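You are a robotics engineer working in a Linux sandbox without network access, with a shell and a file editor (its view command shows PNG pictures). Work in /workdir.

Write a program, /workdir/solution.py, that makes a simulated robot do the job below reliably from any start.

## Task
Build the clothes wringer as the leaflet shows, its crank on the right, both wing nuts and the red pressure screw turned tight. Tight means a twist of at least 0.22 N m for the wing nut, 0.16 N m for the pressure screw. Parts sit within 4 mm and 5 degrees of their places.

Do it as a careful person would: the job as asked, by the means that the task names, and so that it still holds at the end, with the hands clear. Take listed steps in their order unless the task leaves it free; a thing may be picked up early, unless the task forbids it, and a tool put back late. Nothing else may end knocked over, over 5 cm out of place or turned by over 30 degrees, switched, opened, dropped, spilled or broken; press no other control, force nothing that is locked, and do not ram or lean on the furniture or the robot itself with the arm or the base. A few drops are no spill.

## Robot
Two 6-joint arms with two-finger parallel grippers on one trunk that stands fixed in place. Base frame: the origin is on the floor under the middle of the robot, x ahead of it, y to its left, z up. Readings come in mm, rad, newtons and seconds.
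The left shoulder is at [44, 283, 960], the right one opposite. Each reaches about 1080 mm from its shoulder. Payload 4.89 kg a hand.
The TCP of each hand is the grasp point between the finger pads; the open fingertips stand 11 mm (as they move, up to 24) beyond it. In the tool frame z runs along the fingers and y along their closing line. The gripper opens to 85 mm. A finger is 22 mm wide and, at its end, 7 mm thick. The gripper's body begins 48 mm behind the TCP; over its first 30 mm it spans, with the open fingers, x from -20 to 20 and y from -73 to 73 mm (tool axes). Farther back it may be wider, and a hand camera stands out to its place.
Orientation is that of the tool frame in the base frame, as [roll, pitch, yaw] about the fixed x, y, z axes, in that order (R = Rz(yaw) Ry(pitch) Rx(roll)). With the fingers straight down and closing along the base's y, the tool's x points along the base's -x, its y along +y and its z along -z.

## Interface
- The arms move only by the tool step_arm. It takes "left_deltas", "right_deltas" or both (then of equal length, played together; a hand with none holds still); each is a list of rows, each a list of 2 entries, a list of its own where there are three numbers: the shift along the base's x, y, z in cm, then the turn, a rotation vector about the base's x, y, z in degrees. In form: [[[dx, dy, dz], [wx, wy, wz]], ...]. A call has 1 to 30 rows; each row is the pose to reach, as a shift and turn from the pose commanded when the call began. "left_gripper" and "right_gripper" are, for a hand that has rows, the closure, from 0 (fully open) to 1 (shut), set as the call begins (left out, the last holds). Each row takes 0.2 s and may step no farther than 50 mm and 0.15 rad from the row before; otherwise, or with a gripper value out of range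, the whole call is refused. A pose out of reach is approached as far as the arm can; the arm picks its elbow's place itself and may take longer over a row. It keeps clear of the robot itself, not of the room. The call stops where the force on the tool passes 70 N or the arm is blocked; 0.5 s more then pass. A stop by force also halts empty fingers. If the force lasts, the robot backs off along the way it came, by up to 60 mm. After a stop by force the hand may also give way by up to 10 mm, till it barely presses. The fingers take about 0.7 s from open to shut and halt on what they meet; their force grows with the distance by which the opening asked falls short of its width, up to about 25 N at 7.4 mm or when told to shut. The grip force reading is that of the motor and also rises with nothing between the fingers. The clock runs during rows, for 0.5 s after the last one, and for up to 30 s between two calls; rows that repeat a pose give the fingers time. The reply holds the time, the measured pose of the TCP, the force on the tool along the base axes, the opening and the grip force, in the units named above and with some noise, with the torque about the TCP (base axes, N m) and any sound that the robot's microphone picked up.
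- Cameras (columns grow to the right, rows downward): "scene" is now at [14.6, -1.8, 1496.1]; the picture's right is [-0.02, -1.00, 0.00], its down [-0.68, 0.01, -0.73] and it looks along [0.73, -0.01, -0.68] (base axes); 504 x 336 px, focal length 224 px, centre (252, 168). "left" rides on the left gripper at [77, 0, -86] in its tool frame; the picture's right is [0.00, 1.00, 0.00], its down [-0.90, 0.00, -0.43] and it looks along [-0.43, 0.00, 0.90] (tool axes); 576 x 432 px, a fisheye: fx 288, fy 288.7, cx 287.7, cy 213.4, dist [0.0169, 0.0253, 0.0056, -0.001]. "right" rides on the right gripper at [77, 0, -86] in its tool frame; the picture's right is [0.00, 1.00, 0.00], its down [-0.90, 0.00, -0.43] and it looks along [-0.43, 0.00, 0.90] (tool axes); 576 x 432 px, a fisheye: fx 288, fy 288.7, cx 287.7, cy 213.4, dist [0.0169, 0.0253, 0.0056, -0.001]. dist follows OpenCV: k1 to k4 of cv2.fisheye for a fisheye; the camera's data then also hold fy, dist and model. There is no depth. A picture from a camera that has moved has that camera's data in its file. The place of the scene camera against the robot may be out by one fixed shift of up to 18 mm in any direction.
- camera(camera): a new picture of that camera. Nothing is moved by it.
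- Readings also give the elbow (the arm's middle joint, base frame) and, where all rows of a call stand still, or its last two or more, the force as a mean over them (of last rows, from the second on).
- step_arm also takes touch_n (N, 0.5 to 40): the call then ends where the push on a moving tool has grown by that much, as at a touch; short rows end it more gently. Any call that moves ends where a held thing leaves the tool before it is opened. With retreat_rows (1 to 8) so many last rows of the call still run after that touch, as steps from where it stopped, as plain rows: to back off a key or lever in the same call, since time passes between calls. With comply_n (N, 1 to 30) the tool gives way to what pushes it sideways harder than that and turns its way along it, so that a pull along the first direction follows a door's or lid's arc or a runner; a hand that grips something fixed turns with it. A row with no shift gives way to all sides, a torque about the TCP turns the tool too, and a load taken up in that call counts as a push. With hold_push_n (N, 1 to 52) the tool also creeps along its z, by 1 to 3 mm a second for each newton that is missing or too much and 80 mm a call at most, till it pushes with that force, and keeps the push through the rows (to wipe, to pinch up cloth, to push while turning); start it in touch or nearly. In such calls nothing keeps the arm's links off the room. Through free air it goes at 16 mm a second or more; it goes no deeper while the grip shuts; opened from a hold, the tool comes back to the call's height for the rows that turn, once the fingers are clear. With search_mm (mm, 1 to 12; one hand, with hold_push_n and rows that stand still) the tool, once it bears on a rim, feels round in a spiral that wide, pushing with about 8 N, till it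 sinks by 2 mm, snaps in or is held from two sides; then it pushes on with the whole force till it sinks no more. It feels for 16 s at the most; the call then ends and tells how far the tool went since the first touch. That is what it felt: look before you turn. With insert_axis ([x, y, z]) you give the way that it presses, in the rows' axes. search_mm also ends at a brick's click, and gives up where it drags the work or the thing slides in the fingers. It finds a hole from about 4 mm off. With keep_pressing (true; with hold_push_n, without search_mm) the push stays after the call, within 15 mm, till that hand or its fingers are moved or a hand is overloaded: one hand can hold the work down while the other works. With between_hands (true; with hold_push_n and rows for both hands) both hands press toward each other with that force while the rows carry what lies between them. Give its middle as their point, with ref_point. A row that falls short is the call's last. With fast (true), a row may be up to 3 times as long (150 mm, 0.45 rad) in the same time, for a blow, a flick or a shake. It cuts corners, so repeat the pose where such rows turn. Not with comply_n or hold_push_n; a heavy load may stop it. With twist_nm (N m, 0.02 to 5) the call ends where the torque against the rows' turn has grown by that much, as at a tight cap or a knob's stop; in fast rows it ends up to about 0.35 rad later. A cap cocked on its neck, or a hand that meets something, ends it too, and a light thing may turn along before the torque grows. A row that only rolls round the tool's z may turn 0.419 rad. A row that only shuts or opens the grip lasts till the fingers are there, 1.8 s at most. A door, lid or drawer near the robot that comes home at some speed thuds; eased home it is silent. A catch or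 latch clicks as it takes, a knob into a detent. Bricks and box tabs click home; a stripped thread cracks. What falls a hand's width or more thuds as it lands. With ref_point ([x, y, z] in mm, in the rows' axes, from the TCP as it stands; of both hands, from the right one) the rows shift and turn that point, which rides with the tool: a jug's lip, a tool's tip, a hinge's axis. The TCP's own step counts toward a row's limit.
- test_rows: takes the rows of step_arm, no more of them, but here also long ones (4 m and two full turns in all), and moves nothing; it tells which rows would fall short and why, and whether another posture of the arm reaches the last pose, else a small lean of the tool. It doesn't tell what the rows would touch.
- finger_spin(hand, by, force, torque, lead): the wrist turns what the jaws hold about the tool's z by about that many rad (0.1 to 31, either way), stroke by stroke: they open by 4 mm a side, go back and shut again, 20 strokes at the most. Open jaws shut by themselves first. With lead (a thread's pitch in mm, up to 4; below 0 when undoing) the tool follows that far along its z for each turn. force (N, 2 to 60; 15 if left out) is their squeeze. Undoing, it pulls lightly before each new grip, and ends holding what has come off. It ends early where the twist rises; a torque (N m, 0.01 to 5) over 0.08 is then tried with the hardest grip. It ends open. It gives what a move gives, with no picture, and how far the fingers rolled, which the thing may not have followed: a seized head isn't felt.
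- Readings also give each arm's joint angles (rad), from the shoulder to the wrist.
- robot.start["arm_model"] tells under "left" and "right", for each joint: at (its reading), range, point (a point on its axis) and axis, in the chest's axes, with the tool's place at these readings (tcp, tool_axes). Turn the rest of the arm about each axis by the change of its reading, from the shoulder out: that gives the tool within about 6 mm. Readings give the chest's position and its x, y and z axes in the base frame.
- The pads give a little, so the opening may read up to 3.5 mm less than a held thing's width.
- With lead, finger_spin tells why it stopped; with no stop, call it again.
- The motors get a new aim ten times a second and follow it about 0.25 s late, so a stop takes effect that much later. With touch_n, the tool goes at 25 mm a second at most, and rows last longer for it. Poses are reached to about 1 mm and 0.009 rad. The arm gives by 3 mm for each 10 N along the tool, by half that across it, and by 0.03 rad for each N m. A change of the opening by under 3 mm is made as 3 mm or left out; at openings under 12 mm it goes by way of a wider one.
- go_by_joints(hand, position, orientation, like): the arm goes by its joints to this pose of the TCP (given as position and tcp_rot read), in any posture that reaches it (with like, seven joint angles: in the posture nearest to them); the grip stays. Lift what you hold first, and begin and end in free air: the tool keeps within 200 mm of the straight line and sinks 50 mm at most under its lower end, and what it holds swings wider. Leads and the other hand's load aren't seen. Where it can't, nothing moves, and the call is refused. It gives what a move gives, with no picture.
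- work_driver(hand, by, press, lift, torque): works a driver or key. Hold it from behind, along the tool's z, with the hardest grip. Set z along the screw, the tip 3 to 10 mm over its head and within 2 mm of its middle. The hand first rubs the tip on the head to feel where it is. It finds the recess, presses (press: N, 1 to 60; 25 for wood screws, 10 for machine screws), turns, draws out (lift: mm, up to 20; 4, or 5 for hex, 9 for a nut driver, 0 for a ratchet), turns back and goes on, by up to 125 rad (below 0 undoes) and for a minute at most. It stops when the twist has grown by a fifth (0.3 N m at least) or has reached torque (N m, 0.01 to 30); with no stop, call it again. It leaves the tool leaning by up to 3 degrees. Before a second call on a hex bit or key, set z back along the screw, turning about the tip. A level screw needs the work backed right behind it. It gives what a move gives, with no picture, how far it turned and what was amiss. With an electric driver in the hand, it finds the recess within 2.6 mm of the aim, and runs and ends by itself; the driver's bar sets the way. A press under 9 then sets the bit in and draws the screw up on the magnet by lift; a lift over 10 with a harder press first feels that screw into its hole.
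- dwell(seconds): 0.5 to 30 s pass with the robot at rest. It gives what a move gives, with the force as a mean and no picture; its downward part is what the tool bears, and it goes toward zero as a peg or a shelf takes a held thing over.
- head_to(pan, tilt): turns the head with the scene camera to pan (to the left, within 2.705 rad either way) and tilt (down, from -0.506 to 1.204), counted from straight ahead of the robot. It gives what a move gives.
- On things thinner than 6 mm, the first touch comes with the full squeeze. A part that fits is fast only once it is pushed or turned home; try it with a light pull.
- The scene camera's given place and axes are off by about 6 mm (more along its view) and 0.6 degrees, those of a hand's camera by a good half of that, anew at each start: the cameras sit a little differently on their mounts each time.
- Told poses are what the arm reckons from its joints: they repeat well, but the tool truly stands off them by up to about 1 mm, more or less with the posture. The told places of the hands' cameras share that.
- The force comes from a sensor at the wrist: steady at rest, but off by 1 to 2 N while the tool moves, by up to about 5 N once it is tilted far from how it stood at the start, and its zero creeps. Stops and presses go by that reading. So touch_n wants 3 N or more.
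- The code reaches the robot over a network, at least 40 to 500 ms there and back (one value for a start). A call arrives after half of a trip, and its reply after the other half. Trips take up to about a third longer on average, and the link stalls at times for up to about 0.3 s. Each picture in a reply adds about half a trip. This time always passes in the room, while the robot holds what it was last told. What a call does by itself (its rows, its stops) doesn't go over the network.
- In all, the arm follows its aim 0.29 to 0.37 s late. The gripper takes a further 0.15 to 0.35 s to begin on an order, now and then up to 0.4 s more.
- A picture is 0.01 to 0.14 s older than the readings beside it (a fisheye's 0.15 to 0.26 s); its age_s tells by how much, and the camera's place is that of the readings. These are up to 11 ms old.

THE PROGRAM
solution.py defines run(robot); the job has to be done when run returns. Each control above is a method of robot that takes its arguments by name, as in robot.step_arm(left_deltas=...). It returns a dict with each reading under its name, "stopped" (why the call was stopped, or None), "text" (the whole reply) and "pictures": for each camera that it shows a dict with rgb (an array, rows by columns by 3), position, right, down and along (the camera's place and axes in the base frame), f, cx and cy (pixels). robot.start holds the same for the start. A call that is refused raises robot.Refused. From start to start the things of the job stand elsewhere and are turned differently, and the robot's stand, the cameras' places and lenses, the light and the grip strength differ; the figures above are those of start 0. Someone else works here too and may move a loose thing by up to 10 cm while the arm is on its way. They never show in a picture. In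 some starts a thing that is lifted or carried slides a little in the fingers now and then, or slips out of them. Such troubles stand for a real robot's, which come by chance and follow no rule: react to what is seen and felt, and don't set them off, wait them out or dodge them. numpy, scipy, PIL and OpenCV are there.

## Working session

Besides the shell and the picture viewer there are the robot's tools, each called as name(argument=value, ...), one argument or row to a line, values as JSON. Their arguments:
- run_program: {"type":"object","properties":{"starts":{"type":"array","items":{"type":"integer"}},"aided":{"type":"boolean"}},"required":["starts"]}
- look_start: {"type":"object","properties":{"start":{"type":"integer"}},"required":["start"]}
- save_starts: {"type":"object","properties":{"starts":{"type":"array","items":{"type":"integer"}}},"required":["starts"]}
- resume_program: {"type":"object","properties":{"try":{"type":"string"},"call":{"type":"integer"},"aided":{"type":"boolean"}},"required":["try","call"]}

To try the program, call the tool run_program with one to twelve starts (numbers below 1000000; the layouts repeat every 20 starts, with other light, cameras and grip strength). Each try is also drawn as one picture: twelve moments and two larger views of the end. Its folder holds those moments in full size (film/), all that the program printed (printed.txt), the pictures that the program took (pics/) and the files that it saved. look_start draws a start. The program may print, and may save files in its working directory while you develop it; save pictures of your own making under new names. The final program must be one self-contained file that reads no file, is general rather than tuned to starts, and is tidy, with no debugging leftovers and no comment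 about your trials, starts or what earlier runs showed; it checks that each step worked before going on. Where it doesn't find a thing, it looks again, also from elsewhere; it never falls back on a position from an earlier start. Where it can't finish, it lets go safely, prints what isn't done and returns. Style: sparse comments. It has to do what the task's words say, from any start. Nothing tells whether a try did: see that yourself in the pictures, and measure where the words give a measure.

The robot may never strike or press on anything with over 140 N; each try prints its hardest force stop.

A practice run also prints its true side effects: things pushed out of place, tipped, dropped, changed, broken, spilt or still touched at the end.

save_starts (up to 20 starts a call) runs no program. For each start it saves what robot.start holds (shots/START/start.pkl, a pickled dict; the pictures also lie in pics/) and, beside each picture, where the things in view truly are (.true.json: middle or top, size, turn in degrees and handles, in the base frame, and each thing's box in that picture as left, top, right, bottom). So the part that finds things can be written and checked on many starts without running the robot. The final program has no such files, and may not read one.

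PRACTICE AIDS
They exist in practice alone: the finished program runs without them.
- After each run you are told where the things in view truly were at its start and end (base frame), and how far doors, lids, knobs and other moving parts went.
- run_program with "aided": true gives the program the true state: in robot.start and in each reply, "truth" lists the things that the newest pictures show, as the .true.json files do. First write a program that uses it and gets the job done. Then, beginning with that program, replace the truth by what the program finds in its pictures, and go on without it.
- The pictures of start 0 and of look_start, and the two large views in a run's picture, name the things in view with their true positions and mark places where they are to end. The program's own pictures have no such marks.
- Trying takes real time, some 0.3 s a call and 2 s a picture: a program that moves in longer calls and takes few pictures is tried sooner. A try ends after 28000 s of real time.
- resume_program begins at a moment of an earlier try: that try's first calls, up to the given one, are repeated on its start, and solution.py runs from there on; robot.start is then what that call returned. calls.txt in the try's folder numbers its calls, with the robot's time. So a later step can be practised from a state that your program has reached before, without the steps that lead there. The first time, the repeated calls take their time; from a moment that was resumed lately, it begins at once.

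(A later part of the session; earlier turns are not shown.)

run_program(
  starts=[41,42,44,45,46,47,48,50,51,57,59],
  aided=true,
)

```text
start 41: the program ran to its end; ended at 3293 s after 1626 calls; force stops 0; side effects: none; picture: runs/023_start41/film.png
truly, at the start (base frame, mm): wringer frame middle [932.0, 14.0, 855.0], turned -89.0 degrees; drip pan middle [756.0, 376.0, 756.0], turned -175.0 degrees; wooden bearing middle [810.0, 151.0, 760.0], turned 9.0 degrees; brass bearing middle [806.0, -94.0, 763.0], turned 85.0 degrees; wooden bearing middle [832.0, 27.0, 760.0], turned 168.0 degrees; brass bearing middle [679.0, -25.0, 753.0], turned -165.0 degrees; crank roller middle [879.0, -219.0, 771.0], turned 1.0 degrees; plain roller middle [844.0, 287.0, 771.0], turned 1.0 degrees; leaf spring middle [845.0, -262.0, 761.0], turned 1.0 degrees; top bar middle [839.0, 208.0, 766.0], turned 1.0 degrees; feed board middle [846.0, -337.0, 766.0], turned 1.0 degrees; wing nut middle [722.0, 92.0, 755.0], turned 112.0 degrees; wing nut middle [783.0, -37.0, 755.0], turned 84.0 degrees; pressure screw middle [728.0, -140.0, 758.0], turned 18.0 degrees
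truly, at the end (base frame, mm): wringer frame middle [944.0, 4.0, 855.0], turned -97.0 degrees; drip pan middle [945.0, 4.0, 778.0], turned -97.0 degrees; wooden bearing middle [958.0, 114.0, 830.0], turned 83.0 degrees; brass bearing middle [959.0, 113.0, 882.0], turned 83.0 degrees; brass bearing middle [932.0, -105.0, 882.0], turned -97.0 degrees; crank roller middle [936.0, -25.0, 810.0], turned -97.0 degrees; plain roller middle [946.0, 5.0, 873.0], turned 83.0 degrees; leaf spring middle [946.0, 3.0, 908.0], turned 83.0 degrees; top bar middle [945.0, 4.0, 939.0], turned -97.0 degrees; feed board middle [899.0, 10.0, 855.0], turned -97.0 degrees; wing nut middle [944.0, 115.0, 959.0], turned 25.0 degrees; wing nut middle [946.0, -107.0, 959.0], turned 66.0 degrees; pressure screw middle [945.0, 4.0, 948.0], turned 98.0 degrees; red mailer left front ear middle [755.0, -541.0, 741.0], turned to -0.0 degrees (shut 90.0, open 0.0)
truly, parts that move: red mailer left front ear turns from 90 (shut) to 0 (open) degrees: -0 at the start, -0 to -0 on the way, -0 at the end; red mailer left inner wall turns from 90 (shut) to 0 (open) degrees: 0 at the start, 0 to 0 on the way, 0 at the end; red mailer left wall top turns from 90 (shut) to 0 (open) degrees: 0 at the start, 0 to 0 on the way, 0 at the end; red mailer left outer wall turns from 90 (shut) to 0 (open) degrees: -0 at the start, -0 to -0 on the way, -0 at the end
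reached step 13 time 3293.2 setbacks 5

start 42: the program ran to its end; ended at 2952 s after 1310 calls; force stops 0; side effects: none; picture: runs/023_start42/film.png
truly, at the start (base frame, mm): wringer frame middle [785.0, 92.0, 855.0], turned -91.0 degrees; drip pan middle [706.0, 445.0, 756.0], turned -1.0 degrees; wooden bearing middle [547.0, 230.0, 755.0], turned -145.0 degrees; brass bearing middle [686.0, 138.0, 763.0], turned 167.0 degrees; wooden bearing middle [603.0, 174.0, 760.0], turned -96.0 degrees; brass bearing middle [611.0, 57.0, 763.0], turned -173.0 degrees; crank roller middle [726.0, -139.0, 771.0], turned -1.0 degrees; plain roller middle [705.0, 367.0, 771.0], turned -1.0 degrees; leaf spring middle [691.0, -182.0, 761.0], turned -1.0 degrees; top bar middle [699.0, 288.0, 766.0], turned -1.0 degrees; feed board middle [672.0, -300.0, 761.0], turned 13.0 degrees; wing nut middle [623.0, 117.0, 755.0], turned 66.0 degrees; wing nut middle [545.0, 64.0, 747.0], turned 35.0 degrees; pressure screw middle [669.0, 36.0, 758.0], turned 63.0 degrees; red mailer left inner wall middle [690.0, -408.0, 741.0], turned to 0.0 degrees (shut 90.0, open 0.0); red mailer left wall top middle [690.0, -443.0, 741.0], turned to 0.0 degrees (shut 90.0, open 0.0)
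truly, at the end (base frame, mm): wringer frame middle [785.0, 92.0, 855.0], turned -91.0 degrees; drip pan middle [786.0, 92.0, 778.0], turned 89.0 degrees; wooden bearing middle [785.0, -19.0, 830.0], turned -91.0 degrees; brass bearing middle [788.0, 201.0, 882.0], turned -91.0 degrees; wooden bearing middle [789.0, 201.0, 830.0], turned -91.0 degrees; brass bearing middle [784.0, -18.0, 882.0], turned 89.0 degrees; crank roller middle [781.0, 62.0, 809.0], turned -91.0 degrees; plain roller middle [786.0, 91.0, 873.0], turned 89.0 degrees; leaf spring middle [786.0, 92.0, 908.0], turned 89.0 degrees; top bar middle [787.0, 91.0, 939.0], turned 89.0 degrees; feed board middle [739.0, 93.0, 855.0], turned -91.0 degrees; wing nut middle [774.0, 202.0, 959.0], turned 53.0 degrees; wing nut middle [799.0, -19.0, 959.0], turned -11.0 degrees; pressure screw middle [787.0, 91.0, 948.0], turned 107.0 degrees; red mailer left front ear middle [605.0, -491.0, 741.0], turned to -0.0 degrees (shut 90.0, open 0.0); red mailer left wall top middle [690.0, -443.0, 741.0], turned to 0.0 degrees (shut 90.0, open 0.0)
truly, parts that move: red mailer left inner wall turns from 90 (shut) to 0 (open) degrees: 0 at the start, 0 to 0 on the way, 0 at the end; red mailer left wall top turns from 90 (shut) to 0 (open) degrees: 0 at the start, 0 to 0 on the way, 0 at the end; red mailer left front ear turns from 90 (shut) to 0 (open) degrees: -0 at the start, -0 to -0 on the way, -0 at the end; red mailer left outer wall turns from 90 (shut) to 0 (open) degrees: -0 at the start, -0 to -0 on the way, -0 at the end; red mailer front wall turns from 90 (shut) to 0 (open) degrees: 0 at the start, 0 to 0 on the way, 0 at the end
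reached step 13 time 2951.9 setbacks 2

start 44: the program ran to its end; ended at 144 s after 58 calls; force stops 0; side effects: none; picture: runs/023_start44/film.png
truly, at the start (base frame, mm): wringer frame middle [947.0, -57.0, 855.0], turned -90.0 degrees; drip pan middle [861.0, 294.0, 756.0], turned 0.0 degrees; wooden bearing middle [789.0, 40.0, 760.0], turned -159.0 degrees; brass bearing middle [815.0, -213.0, 763.0], turned 0.0 degrees; wooden bearing middle [786.0, -119.0, 760.0], turned 52.0 degrees; brass bearing middle [838.0, -100.0, 763.0], turned 75.0 degrees; crank roller middle [893.0, -289.0, 771.0], turned 0.0 degrees; plain roller middle [861.0, 216.0, 771.0], turned 0.0 degrees; leaf spring middle [858.0, -333.0, 761.0], turned 0.0 degrees; top bar middle [887.0, 139.0, 766.0], turned 174.0 degrees; feed board middle [926.0, -440.0, 764.0], turned 168.0 degrees; wing nut middle [714.0, -11.0, 748.0], turned 164.0 degrees; wing nut middle [711.0, -79.0, 748.0], turned -24.0 degrees; pressure screw middle [695.0, -166.0, 749.0], turned 60.0 degrees
truly, at the end (base frame, mm): wringer frame middle [947.0, -57.0, 855.0], turned -90.0 degrees; drip pan middle [828.0, 289.0, 756.0], turned -1.0 degrees; wooden bearing middle [789.0, 40.0, 760.0], turned -159.0 degrees; brass bearing middle [815.0, -213.0, 763.0], turned 0.0 degrees; wooden bearing middle [786.0, -119.0, 760.0], turned 52.0 degrees; brass bearing middle [838.0, -100.0, 763.0], turned 75.0 degrees; crank roller middle [893.0, -289.0, 771.0], turned 0.0 degrees; plain roller middle [861.0, 216.0, 771.0], turned 0.0 degrees; leaf spring middle [858.0, -333.0, 761.0], turned 0.0 degrees; top bar middle [887.0, 139.0, 766.0], turned 174.0 degrees; feed board middle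 [926.0, -440.0, 764.0], turned 168.0 degrees; wing nut middle [714.0, -11.0, 748.0], turned 164.0 degrees; wing nut middle [711.0, -79.0, 748.0], turned -24.0 degrees; pressure screw middle [695.0, -166.0, 749.0], turned 60.0 degrees
truly, parts that move: red mailer left inner wall turns from 90 (shut) to 0 (open) degrees: 0 at the start, 0 to 0 on the way, 0 at the end
50 128s FAILED the drip pan could not be put in
The hands are not clear yet: there is no free way for the arm.
reached step 0 time 144.0 setbacks 9

start 45: the program ran to its end; ended at 780 s after 393 calls; force stops 0; side effects: none; picture: runs/023_start45/film.png
truly, at the start (base frame, mm): wringer frame middle [985.0, -140.0, 855.0], turned -91.0 degrees; drip pan middle [890.0, 215.0, 756.0], turned -5.0 degrees; wooden bearing middle [847.0, -52.0, 760.0], turned 106.0 degrees; brass bearing middle [765.0, -40.0, 763.0], turned 65.0 degrees; wooden bearing middle [848.0, -240.0, 760.0], turned -161.0 degrees; brass bearing middle [776.0, -292.0, 763.0], turned 0.0 degrees; crank roller middle [923.0, -370.0, 771.0], turned -1.0 degrees; plain roller middle [907.0, 136.0, 771.0], turned -1.0 degrees; leaf spring middle [888.0, -412.0, 761.0], turned -1.0 degrees; top bar middle [847.0, 77.0, 766.0], turned 1.0 degrees; feed board middle [891.0, -508.0, 766.0], turned 172.0 degrees; wing nut middle [857.0, -133.0, 755.0], turned -1.0 degrees; wing nut middle [804.0, -175.0, 759.0], turned -1.0 degrees; pressure screw middle [749.0, -213.0, 753.0], turned -1.0 degrees; red mailer left inner wall middle [890.0, -608.0, 741.0], turned to 0.0 degrees (shut 90.0, open 0.0); red mailer left front ear middle [805.0, -691.0, 741.0], turned to -0.0 degrees (shut 90.0, open 0.0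)
truly, at the end (base frame, mm): wringer frame middle [985.0, -140.0, 855.0], turned -91.0 degrees; drip pan middle [985.0, -140.0, 778.0], turned -92.0 degrees; brass bearing middle [989.0, -29.0, 882.0], turned 89.0 degrees; wooden bearing middle [983.0, -250.0, 830.0], turned 88.0 degrees; brass bearing middle [983.0, -249.0, 882.0], turned -91.0 degrees; crank roller middle [980.0, -169.0, 809.0], turned -92.0 degrees; plain roller middle [986.0, -140.0, 873.0], turned -91.0 degrees; leaf spring middle [985.0, -140.0, 908.0], turned 89.0 degrees; top bar middle [986.0, -139.0, 939.0], turned -92.0 degrees; feed board middle [891.0, -508.0, 766.0], turned 172.0 degrees; wing nut middle [804.0, -175.0, 759.0], turned -1.0 degrees; pressure screw middle [749.0, -213.0, 753.0], turned -1.0 degrees
truly, parts that move: red mailer left inner wall turns from 90 (shut) to 0 (open) degrees: 0 at the start, 0 to 0 on the way, 0 at the end; red mailer left front ear turns from 90 (shut) to 0 (open) degrees: -0 at the start, -0 to -0 on the way, -0 at the end; red mailer left wall top turns from 90 (shut) to 0 (open) degrees: 0 at the start, 0 to 0 on the way, 0 at the end
391 761s FAILED the wing nut could not be put in
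reached step 9 time 779.8 setbacks 9

start 46: the program ran to its end; ended at 861 s after 401 calls; force stops 0; side effects: none; picture: runs/023_start46/film.png
truly, at the start (base frame, mm): wringer frame middle [841.0, -11.0, 855.0], turned -89.0 degrees; drip pan middle [753.0, 373.0, 756.0], turned -20.0 degrees; wooden bearing middle [664.0, 75.0, 760.0], turned -133.0 degrees; brass bearing middle [629.0, -121.0, 763.0], turned -52.0 degrees; wooden bearing middle [700.0, 20.0, 760.0], turned 10.0 degrees; brass bearing middle [592.0, 79.0, 754.0], turned -120.0 degrees; crank roller middle [788.0, -243.0, 771.0], turned 1.0 degrees; plain roller middle [753.0, 262.0, 771.0], turned 1.0 degrees; leaf spring middle [754.0, -287.0, 761.0], turned 1.0 degrees; top bar middle [749.0, 183.0, 766.0], turned 1.0 degrees; feed board middle [755.0, -362.0, 766.0], turned 1.0 degrees; wing nut middle [610.0, 4.0, 748.0], turned 132.0 degrees; wing nut middle [734.0, -66.0, 755.0], turned -105.0 degrees; pressure screw middle [670.0, -165.0, 758.0], turned -20.0 degrees; red mailer left inner wall middle [740.0, -508.0, 741.0], turned to 0.0 degrees (shut 90.0, open 0.0); wringer parts board middle [781.0, -11.0, 764.0], turned -89.0 degrees
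truly, at the end (base frame, mm): wringer frame middle [841.0, -11.0, 855.0], turned -89.0 degrees; drip pan middle [841.0, -11.0, 778.0], turned 91.0 degrees; wooden bearing middle [841.0, 100.0, 830.0], turned -89.0 degrees; brass bearing middle [841.0, 100.0, 882.0], turned -89.0 degrees; crank roller middle [837.0, -41.0, 809.0], turned -89.0 degrees; plain roller middle [843.0, -10.0, 873.0], turned -89.0 degrees; leaf spring middle [842.0, -10.0, 908.0], turned -90.0 degrees; top bar middle [843.0, -11.0, 939.0], turned -89.0 degrees; feed board middle [755.0, -362.0, 766.0], turned 1.0 degrees; wing nut middle [610.0, 4.0, 748.0], turned 132.0 degrees; wing nut middle [826.0, 99.0, 965.0], turned 75.0 degrees; pressure screw middle [671.0, -166.0, 758.0], turned -20.0 degrees; red mailer left front ear middle [655.0, -591.0, 741.0], turned to -0.0 degrees (shut 90.0, open 0.0); red mailer left inner wall middle [740.0, -508.0, 741.0], turned to 0.0 degrees (shut 90.0, open 0.0); red mailer left wall top middle [740.0, -543.0, 741.0], turned to 0.0 degrees (shut 90.0, open 0.0); red mailer left outer wall middle [740.0, -579.0, 741.0], turned to -0.0 degrees (shut 90.0, open 0.0)
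truly, parts that move: red mailer left inner wall turns from 90 (shut) to 0 (open) degrees: 0 at the start, 0 to 0 on the way, 0 at the end; red mailer left wall top turns from 90 (shut) to 0 (open) degrees: 0 at the start, 0 to 0 on the way, 0 at the end; red mailer left front ear turns from 90 (shut) to 0 (open) degrees: -0 at the start, -0 to -0 on the way, -0 at the end; red mailer left outer wall turns from 90 (shut) to 0 (open) degrees: -0 at the start, -0 to -0 on the way, -0 at the end
399 840s FAILED the wing nut could not be put in
reached step 9 time 860.7 setbacks 9

start 47: the program ran to its end; ended at 124 s after 51 calls; force stops 0; side effects: none; picture: runs/023_start47/film.png
truly, at the start (base frame, mm): wringer frame middle [931.0, 113.0, 855.0], turned -91.0 degrees; drip pan middle [833.0, 491.0, 756.0], turned 169.0 degrees; wooden bearing middle [707.0, -35.0, 760.0], turned -128.0 degrees; brass bearing middle [753.0, -33.0, 763.0], turned 92.0 degrees; wooden bearing middle [719.0, 203.0, 760.0], turned 152.0 degrees; brass bearing middle [785.0, 185.0, 763.0], turned -132.0 degrees; crank roller middle [872.0, -118.0, 771.0], turned -1.0 degrees; plain roller middle [850.0, 388.0, 771.0], turned -1.0 degrees; leaf spring middle [837.0, -161.0, 761.0], turned -1.0 degrees; top bar middle [844.0, 309.0, 766.0], turned -1.0 degrees; feed board middle [836.0, -236.0, 766.0], turned -1.0 degrees; wing nut middle [801.0, 133.0, 755.0], turned -75.0 degrees; wing nut middle [700.0, 86.0, 750.0], turned -103.0 degrees; pressure screw middle [752.0, 53.0, 758.0], turned 86.0 degrees
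truly, at the end (base frame, mm): wringer frame middle [931.0, 113.0, 855.0], turned -91.0 degrees; drip pan middle [833.0, 492.0, 756.0], turned 170.0 degrees; wooden bearing middle [707.0, -35.0, 760.0], turned -128.0 degrees; brass bearing middle [753.0, -33.0, 763.0], turned 92.0 degrees; wooden bearing middle [719.0, 203.0, 760.0], turned 152.0 degrees; brass bearing middle [785.0, 185.0, 763.0], turned -132.0 degrees; crank roller middle [872.0, -118.0, 771.0], turned -1.0 degrees; plain roller middle [850.0, 388.0, 771.0], turned -1.0 degrees; leaf spring middle [837.0, -161.0, 761.0], turned -1.0 degrees; top bar middle [844.0, 309.0, 766.0], turned -1.0 degrees; feed board middle [836.0, -236.0, 766.0], turned -1.0 degrees; wing nut middle [801.0, 133.0, 755.0], turned -75.0 degrees; wing nut middle [700.0, 86.0, 750.0], turned -103.0 degrees; pressure screw middle [752.0, 52.0, 758.0], turned 86.0 degrees; wringer parts board middle [871.0, 114.0, 764.0], turned -91.0 degrees; leaflet middle [1164.0, 246.0, 873.0], turned -91.0 degrees
truly, parts that move: red mailer left inner wall turns from 90 (shut) to 0 (open) degrees: 0 at the start, 0 to 0 on the way, 0 at the end; red mailer left front ear turns from 90 (shut) to 0 (open) degrees: -0 at the start, -0 to -0 on the way, -0 at the end
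48 121s FAILED the drip pan could not be put in
The hands are not clear yet: the part slipped out of the fingers.
The hands are not clear yet: the part slipped out of the fingers.
The hands are not clear yet: the part slipped out of the fingers.
reached step 0 time 124.3 setbacks 9

start 48: the program ran to its end; ended at 3496 s after 1720 calls; force stops 0; side effects: none; picture: runs/023_start48/film.png
truly, at the start (base frame, mm): wringer frame middle [948.0, 54.0, 855.0], turned -90.0 degrees; drip pan middle [927.0, 426.0, 756.0], turned 24.0 degrees; wooden bearing middle [760.0, 173.0, 760.0], turned -44.0 degrees; brass bearing middle [695.0, 18.0, 754.0], turned 74.0 degrees; wooden bearing middle [841.0, 151.0, 760.0], turned -19.0 degrees; brass bearing middle [691.0, 94.0, 754.0], turned -135.0 degrees; crank roller middle [893.0, -177.0, 771.0], turned 0.0 degrees; plain roller middle [863.0, 328.0, 771.0], turned 0.0 degrees; leaf spring middle [858.0, -221.0, 761.0], turned 0.0 degrees; top bar middle [858.0, 249.0, 766.0], turned 0.0 degrees; feed board middle [885.0, -304.0, 766.0], turned -168.0 degrees; wing nut middle [768.0, 74.0, 759.0], turned 0.0 degrees; wing nut middle [820.0, 24.0, 755.0], turned -4.0 degrees; pressure screw middle [737.0, -41.0, 758.0], turned 158.0 degrees
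truly, at the end (base frame, mm): wringer frame middle [949.0, 54.0, 855.0], turned -91.0 degrees; drip pan middle [950.0, 55.0, 778.0], turned 89.0 degrees; wooden bearing middle [948.0, -56.0, 830.0], turned -91.0 degrees; brass bearing middle [949.0, -55.0, 882.0], turned 89.0 degrees; wooden bearing middle [950.0, 164.0, 830.0], turned -91.0 degrees; brass bearing middle [951.0, 164.0, 882.0], turned -91.0 degrees; crank roller middle [943.0, 25.0, 810.0], turned -91.0 degrees; plain roller middle [950.0, 54.0, 873.0], turned -91.0 degrees; leaf spring middle [950.0, 55.0, 908.0], turned -91.0 degrees; top bar middle [949.0, 54.0, 939.0], turned -91.0 degrees; feed board middle [903.0, 56.0, 855.0], turned -91.0 degrees; wing nut middle [963.0, -56.0, 959.0], turned -109.0 degrees; wing nut middle [936.0, 165.0, 959.0], turned 69.0 degrees; pressure screw middle [949.0, 54.0, 948.0], turned 110.0 degrees; red mailer left front ear middle [755.0, -541.0, 741.0], turned to -0.0 degrees (shut 90.0, open 0.0)
truly, parts that move: red mailer left front ear turns from 90 (shut) to 0 (open) degrees: -0 at the start, -0 to -0 on the way, -0 at the end; red mailer left inner wall turns from 90 (shut) to 0 (open) degrees: 0 at the start, 0 to 0 on the way, 0 at the end; red mailer left wall top turns from 90 (shut) to 0 (open) degrees: 0 at the start, 0 to 0 on the way, 0 at the end; red mailer left outer wall turns from 90 (shut) to 0 (open) degrees: -0 at the start, -0 to -0 on the way, -0 at the end; red mailer left back ear turns from 90 (shut) to 0 (open) degrees: 0 at the start, 0 to 0 on the way, 0 at the end
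reached step 13 time 3495.6 setbacks 6

start 50: the program ran to its end; ended at 344 s after 159 calls; force stops 0; side effects: none; picture: runs/023_start50/film.png
truly, at the start (base frame, mm): wringer frame middle [937.0, 105.0, 855.0], turned -89.0 degrees; drip pan middle [847.0, 456.0, 756.0], turned 1.0 degrees; wooden bearing middle [738.0, 242.0, 760.0], turned 38.0 degrees; brass bearing middle [791.0, 205.0, 763.0], turned 168.0 degrees; wooden bearing middle [782.0, 80.0, 760.0], turned 61.0 degrees; brass bearing middle [784.0, -46.0, 763.0], turned -34.0 degrees; crank roller middle [885.0, -127.0, 771.0], turned 1.0 degrees; plain roller middle [848.0, 378.0, 771.0], turned 1.0 degrees; leaf spring middle [851.0, -171.0, 761.0], turned 1.0 degrees; top bar middle [845.0, 299.0, 766.0], turned 1.0 degrees; feed board middle [821.0, -299.0, 761.0], turned -22.0 degrees; wing nut middle [690.0, 115.0, 747.0], turned 49.0 degrees; wing nut middle [697.0, 20.0, 746.0], turned -128.0 degrees; pressure screw middle [872.0, -53.0, 758.0], turned -177.0 degrees
truly, at the end (base frame, mm): wringer frame middle [937.0, 105.0, 855.0], turned -89.0 degrees; drip pan middle [805.0, 450.0, 756.0], turned 0.0 degrees; wooden bearing middle [738.0, 242.0, 760.0], turned 38.0 degrees; brass bearing middle [791.0, 205.0, 763.0], turned 168.0 degrees; wooden bearing middle [782.0, 80.0, 760.0], turned 61.0 degrees; brass bearing middle [784.0, -46.0, 763.0], turned -34.0 degrees; crank roller middle [885.0, -127.0, 771.0], turned 1.0 degrees; plain roller middle [848.0, 378.0, 771.0], turned 1.0 degrees; leaf spring middle [851.0, -171.0, 761.0], turned 1.0 degrees; top bar middle [845.0, 299.0, 766.0], turned 1.0 degrees; feed board middle [821.0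, -299.0, 761.0], turned -22.0 degrees; wing nut middle [690.0, 115.0, 747.0], turned 49.0 degrees; wing nut middle [697.0, 20.0, 746.0], turned -128.0 degrees; pressure screw middle [873.0, -53.0, 758.0], turned -177.0 degrees; wringer parts board middle [877.0, 105.0, 764.0], turned -89.0 degrees; red mailer left front ear middle [755.0, -491.0, 741.0], turned to -0.0 degrees (shut 90.0, open 0.0)
truly, parts that move: red mailer left inner wall turns from 90 (shut) to 0 (open) degrees: 0 at the start, 0 to 0 on the way, 0 at the end; red mailer left front ear turns from 90 (shut) to 0 (open) degrees: -0 at the start, -0 to -0 on the way, -0 at the end
156 342s FAILED the drip pan could not be put in
The hands are not clear yet: the part slipped out of the fingers.
The hands are not clear yet: the part slipped out of the fingers.
The hands are not clear yet: the part slipped out of the fingers.
reached step 0 time 344.2 setbacks 9

start 51: the program ran to its end; ended at 3031 s after 1364 calls; force stops 0; side effects: none; picture: runs/023_start51/film.png
truly, at the start (base frame, mm): wringer frame middle [935.0, 40.0, 855.0], turned -90.0 degrees; drip pan middle [816.0, 403.0, 756.0], turned 173.0 degrees; wooden bearing middle [814.0, -47.0, 760.0], turned -39.0 degrees; brass bearing middle [833.0, 71.0, 763.0], turned 85.0 degrees; wooden bearing middle [717.0, 140.0, 760.0], turned 137.0 degrees; brass bearing middle [693.0, 13.0, 754.0], turned 103.0 degrees; crank roller middle [879.0, -192.0, 771.0], turned 0.0 degrees; plain roller middle [850.0, 314.0, 771.0], turned 0.0 degrees; leaf spring middle [845.0, -235.0, 761.0], turned 0.0 degrees; top bar middle [895.0, 242.0, 766.0], turned -2.0 degrees; feed board middle [861.0, -329.0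, 766.0], turned 166.0 degrees; wing nut middle [721.0, 65.0, 755.0], turned 93.0 degrees; wing nut middle [750.0, -34.0, 755.0], turned 166.0 degrees; pressure screw middle [698.0, -111.0, 758.0], turned 84.0 degrees
truly, at the end (base frame, mm): wringer frame middle [935.0, 40.0, 855.0], turned -90.0 degrees; drip pan middle [937.0, 40.0, 778.0], turned -90.0 degrees; brass bearing middle [937.0, 150.0, 882.0], turned 90.0 degrees; wooden bearing middle [936.0, 149.0, 830.0], turned 90.0 degrees; brass bearing middle [936.0, -70.0, 882.0], turned 90.0 degrees; crank roller middle [930.0, 10.0, 810.0], turned -90.0 degrees; plain roller middle [937.0, 41.0, 873.0], turned -90.0 degrees; leaf spring middle [937.0, 39.0, 908.0], turned 90.0 degrees; top bar middle [937.0, 39.0, 939.0], turned -90.0 degrees; feed board middle [889.0, 41.0, 855.0], turned -90.0 degrees; wing nut middle [922.0, 150.0, 959.0], turned 25.0 degrees; wing nut middle [950.0, -70.0, 959.0], turned 70.0 degrees; pressure screw middle [937.0, 39.0, 948.0], turned 120.0 degrees; red mailer left front ear middle [755.0, -541.0, 741.0], turned to -0.0 degrees (shut 90.0, open 0.0)
truly, parts that move: red mailer left front ear turns from 90 (shut) to 0 (open) degrees: -0 at the start, -0 to -0 on the way, -0 at the end; red mailer left inner wall turns from 90 (shut) to 0 (open) degrees: 0 at the start, 0 to 0 on the way, 0 at the end; red mailer left wall top turns from 90 (shut) to 0 (open) degrees: 0 at the start, 0 to 0 on the way, 0 at the end
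reached step 13 time 3030.7 setbacks 0

start 57: the program ran to its end; ended at 878 s after 424 calls; force stops 0; side effects: none; picture: runs/023_start57/film.png
truly, at the start (base frame, mm): wringer frame middle [839.0, -72.0, 855.0], turned -90.0 degrees; drip pan middle [755.0, 280.0, 756.0], turned 0.0 degrees; wooden bearing middle [593.0, 93.0, 751.0], turned 22.0 degrees; brass bearing middle [589.0, -89.0, 753.0], turned -169.0 degrees; wooden bearing middle [597.0, 13.0, 755.0], turned -149.0 degrees; brass bearing middle [654.0, -141.0, 763.0], turned 156.0 degrees; crank roller middle [783.0, -304.0, 771.0], turned 0.0 degrees; plain roller middle [755.0, 202.0, 771.0], turned 0.0 degrees; leaf spring middle [749.0, -347.0, 761.0], turned 0.0 degrees; top bar middle [750.0, 123.0, 766.0], turned 0.0 degrees; feed board middle [748.0, -422.0, 766.0], turned 0.0 degrees; wing nut middle [721.0, -12.0, 755.0], turned 26.0 degrees; wing nut middle [708.0, -73.0, 755.0], turned 174.0 degrees; pressure screw middle [653.0, -215.0, 758.0], turned -84.0 degrees; red mailer left inner wall middle [740.0, -558.0, 741.0], turned to 0.0 degrees (shut 90.0, open 0.0)
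truly, at the end (base frame, mm): wringer frame middle [839.0, -72.0, 855.0], turned -90.0 degrees; drip pan middle [841.0, -71.0, 778.0], turned 89.0 degrees; wooden bearing middle [840.0, 38.0, 830.0], turned 90.0 degrees; brass bearing middle [840.0, 38.0, 882.0], turned -90.0 degrees; crank roller middle [835.0, -102.0, 809.0], turned -90.0 degrees; plain roller middle [840.0, -71.0, 873.0], turned 90.0 degrees; leaf spring middle [840.0, -71.0, 908.0], turned 90.0 degrees; top bar middle [840.0, -72.0, 939.0], turned 90.0 degrees; feed board middle [748.0, -422.0, 766.0], turned 0.0 degrees; wing nut middle [826.0, 38.0, 965.0], turned 76.0 degrees; wing nut middle [708.0, -73.0, 755.0], turned 174.0 degrees; pressure screw middle [653.0, -216.0, 758.0], turned -84.0 degrees; red mailer left front ear middle [655.0, -641.0, 741.0], turned to -0.0 degrees (shut 90.0, open 0.0); red mailer left inner wall middle [740.0, -558.0, 741.0], turned to 0.0 degrees (shut 90.0, open 0.0); red mailer left wall top middle [740.0, -593.0, 741.0], turned to 0.0 degrees (shut 90.0, open 0.0)
truly, parts that move: red mailer left inner wall turns from 90 (shut) to 0 (open) degrees: 0 at the start, 0 to 0 on the way, 0 at the end; red mailer left front ear turns from 90 (shut) to 0 (open) degrees: -0 at the start, -0 to -0 on the way, -0 at the end; red mailer left wall top turns from 90 (shut) to 0 (open) degrees: 0 at the start, 0 to 0 on the way, 0 at the end
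422 857s FAILED the wing nut could not be put in
reached step 9 time 877.5 setbacks 9

start 59: the program ran to its end; ended at 3070 s after 1579 calls; force stops 0; side effects: none; picture: runs/023_start59/film.png
truly, at the start (base frame, mm): wringer frame middle [935.0, -10.0, 855.0], turned -90.0 degrees; drip pan middle [934.0, 384.0, 756.0], turned 17.0 degrees; wooden bearing middle [802.0, 398.0, 751.0], turned 179.0 degrees; brass bearing middle [839.0, -107.0, 763.0], turned 96.0 degrees; wooden bearing middle [827.0, -149.0, 760.0], turned 4.0 degrees; brass bearing middle [694.0, 16.0, 758.0], turned -14.0 degrees; crank roller middle [879.0, -242.0, 771.0], turned 0.0 degrees; plain roller middle [848.0, 277.0, 769.0], turned -172.0 degrees; leaf spring middle [845.0, -285.0, 761.0], turned 0.0 degrees; top bar middle [845.0, 185.0, 766.0], turned 0.0 degrees; feed board middle [930.0, -346.0, 766.0], turned 4.0 degrees; wing nut middle [755.0, 43.0, 755.0], turned -96.0 degrees; wing nut middle [737.0, -65.0, 755.0], turned 38.0 degrees; pressure screw middle [722.0, -144.0, 758.0], turned -139.0 degrees; red mailer left inner wall middle [840.0, -508.0, 741.0], turned to 0.0 degrees (shut 90.0, open 0.0); red mailer left wall top middle [840.0, -543.0, 741.0], turned to 0.0 degrees (shut 90.0, open 0.0)
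truly, at the end (base frame, mm): wringer frame middle [832.0, 159.0, 855.0], turned -100.0 degrees; drip pan middle [833.0, 160.0, 778.0], turned 80.0 degrees; wooden bearing middle [815.0, 50.0, 830.0], turned -100.0 degrees; brass bearing middle [852.0, 267.0, 882.0], turned 80.0 degrees; wooden bearing middle [852.0, 268.0, 830.0], turned -100.0 degrees; brass bearing middle [815.0, 50.0, 882.0], turned -100.0 degrees; crank roller middle [822.0, 132.0, 810.0], turned -100.0 degrees; plain roller middle [834.0, 160.0, 873.0], turned 80.0 degrees; leaf spring middle [834.0, 158.0, 908.0], turned 80.0 degrees; top bar middle [833.0, 159.0, 939.0], turned -100.0 degrees; feed board middle [874.0, -19.0, 770.0], turned 48.0 degrees; wing nut middle [838.0, 269.0, 959.0], turned -25.0 degrees; wing nut middle [829.0, 48.0, 959.0], turned 78.0 degrees; pressure screw middle [833.0, 159.0, 948.0], turned 94.0 degrees; red mailer left front ear middle [755.0, -591.0, 741.0], turned to -0.0 degrees (shut 90.0, open 0.0)
truly, parts that move: red mailer left inner wall turns from 90 (shut) to 0 (open) degrees: 0 at the start, 0 to 0 on the way, 0 at the end; red mailer left wall top turns from 90 (shut) to 0 (open) degrees: 0 at the start, 0 to 0 on the way, 0 at the end; red mailer left front ear turns from 90 (shut) to 0 (open) degrees: -0 at the start, -0 to -0 on the way, -0 at the end; red mailer left outer wall turns from 90 (shut) to 0 (open) degrees: -0 at the start, -0 to -0 on the way, -0 at the end
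1570 3050s FAILED the feed board could not be put in
The hands are not clear yet: there is no free way for the arm.
reached step 12 time 3070.2 setbacks 12
```

```bash
cd /workdir; cat > dev/sb.sh <<'E'
#!/bin/bash
# sb.sh batch start.. : setbacks and oddities
b=$1; shift
for s in "$@"; do echo "== $s"; grep -E "setback|FAILED|lost|stock|anew|reply|short|no room" runs/${b}_start$s/log.txt | grep -v "torque grew\|push on\|asked\|left the tool" | sed -e 's/; the commanded pose is now the measured one//' -e 's/reply step_arm//' -e 's/-0\.0/0/g' -e 's/ T[0-9]*:/ T/' | cut -c1-${W:-125} | head -${N:-24}; done
E
chmod +x dev/sb.sh; dev/sb.sh 023 44 47 50 45 46 57
```

```text
== 44
42 117s setback there is no free way for the arm T(-86 352 55)/0.0
43 119s setback there is no free way for the arm T(-86 352 55)/0.0
44 120s setback there is no free way for the arm T(-86 352 55)/0.0
45 121s setback there is no free way for the arm T(-86 352 55)/0.0
46 123s setback there is no free way for the arm T(-86 352 55)/0.0
47 124s setback there is no free way for the arm T(-86 352 55)/0.0
48 126s setback there is no free way for the arm T(-86 352 55)/0.0
49 127s setback there is no free way for the arm T(-86 352 55)/0.0
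50 128s setback there is no free way for the arm T(-86 352 55)/0.0
50 128s FAILED the drip pan could not be put in
== 47
40 113s setback the part slipped out of the fingers T(-104 377 5)/170.0
41 114s setback the part slipped out of the fingers T(-104 377 5)/170.0
42 115s setback the part slipped out of the fingers T(-104 377 5)/170.0
43 116s setback the part slipped out of the fingers T(-104 377 5)/170.0
44 117s setback the part slipped out of the fingers T(-104 377 5)/170.0
45 118s setback the part slipped out of the fingers T(-104 377 5)/170.0
46 119s setback the part slipped out of the fingers T(-104 377 5)/170.0
47 120s setback the part slipped out of the fingers T(-104 377 5)/170.0
48 121s setback the part slipped out of the fingers T(-104 377 5)/170.0
48 121s FAILED the drip pan could not be put in
== 50
40 106s setback the fingers missed the part T(-83 325 4)/0.0
54 134s setback the fingers missed the part T(-22 355 4)/0.0
63 154s setback the part is no longer where it was T(-22 355 4)/0.0
69 166s setback the part is no longer where it was T(-22 355 4)/0.0
92 207s setback the part met something over its seat T(-44 6 94)/93.0
99 222s no room
128 283s setback the part met something over its seat T(-43 7 98)/-86.0
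135 298s no room
154 339s setback the part slipped out of the fingers T(-126 347 4)/0.0
155 341s setback the part slipped out of the fingers T(-126 347 4)/0.0
156 342s setback the part slipped out of the fingers T(-126 347 4)/0.0
156 342s FAILED the drip pan could not be put in
== 45
343 672s   short (left hand out of reach, approached as far as the arm can: row 11 (row 11: the arm would meet the robot's bo
391 761s setback there is no free way for the arm T(-128 2 6)/-1.0 391:(-180 -41 9)/-1.0
391 761s setback there is no free way for the arm T(-128 2 6)/-1.0 391:(-180 -41 9)/-1.0
391 761s setback there is no free way for the arm T(-128 2 6)/-1.0 391:(-180 -41 9)/-1.0
391 761s setback there is no free way for the arm T(-128 2 6)/-1.0 391:(-180 -41 9)/-1.0
391 761s setback there is no free way for the arm T(-128 2 6)/-1.0 391:(-180 -41 9)/-1.0
391 761s setback there is no free way for the arm T(-128 2 6)/-1.0 391:(-180 -41 9)/-1.0
391 761s setback there is no free way for the arm T(-128 2 6)/-1.0 391:(-180 -41 9)/-1.0
391 761s setback there is no free way for the arm T(-128 2 6)/-1.0 391:(-180 -41 9)/-1.0
391 761s setback there is no free way for the arm T(-128 2 6)/-1.0 391:(-180 -41 9)/-1.0
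391 761s FAILED the wing nut could not be put in
== 46
399 840s setback there is no free way for the arm T(-231 18 -1)/132.0 399:(-15 110 216)/75.0
399 840s setback there is no free way for the arm T(-231 18 -1)/132.0 399:(-15 110 216)/75.0
399 840s setback there is no free way for the arm T(-231 18 -1)/132.0 399:(-15 110 216)/75.0
399 840s setback there is no free way for the arm T(-231 18 -1)/132.0 399:(-15 110 216)/75.0
399 840s setback there is no free way for the arm T(-231 18 -1)/132.0 399:(-15 110 216)/75.0
399 840s setback there is no free way for the arm T(-231 18 -1)/132.0 399:(-15 110 216)/75.0
399 840s setback there is no free way for the arm T(-231 18 -1)/132.0 399:(-15 110 216)/75.0
399 840s setback there is no free way for the arm T(-231 18 -1)/132.0 399:(-15 110 216)/75.0
399 840s setback there is no free way for the arm T(-231 18 -1)/132.0 399:(-15 110 216)/75.0
399 840s FAILED the wing nut could not be put in
== 57
21 40s   short (right hand out of reach, approached as far as the arm can: row 10 (row 10: the arm would meet the robot's bod
422 857s setback there is no free way for the arm T(-15 110 216)/76.0 422:(-132 -1 5)/174.0
422 857s setback there is no free way for the arm T(-15 110 216)/76.0 422:(-132 -1 5)/174.0
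422 857s setback there is no free way for the arm T(-15 110 216)/76.0 422:(-132 -1 5)/174.0
422 857s setback there is no free way for the arm T(-15 110 216)/76.0 422:(-132 -1 5)/174.0
422 857s setback there is no free way for the arm T(-15 110 216)/76.0 422:(-132 -1 5)/174.0
422 857s setback there is no free way for the arm T(-15 110 216)/76.0 422:(-132 -1 5)/174.0
422 857s setback there is no free way for the arm T(-15 110 216)/76.0 422:(-132 -1 5)/174.0
422 857s setback there is no free way for the arm T(-15 110 216)/76.0 422:(-132 -1 5)/174.0
422 857s setback there is no free way for the arm T(-15 110 216)/76.0 422:(-132 -1 5)/174.0
422 857s FAILED the wing nut could not be put in
```

```bash
cd /workdir && ls && wc -l src/*.py
```

```text
build.py
dev
kin.py
mk.sh
pics
runs
shots
solution.py
src
start0
tmp
tool.py
truth.py
up.py
   188 src/a_geom.py
   142 src/b_shapes.py
   210 src/c_vision.py
   155 src/d_kin.py
   119 src/e_kinds.py
   262 src/e_search.py
   194 src/f_cell.py
   248 src/g_plan.py
   374 src/h_hands.py
   202 src/i_threads.py
    13 src/j_run.py
  2107 total
```

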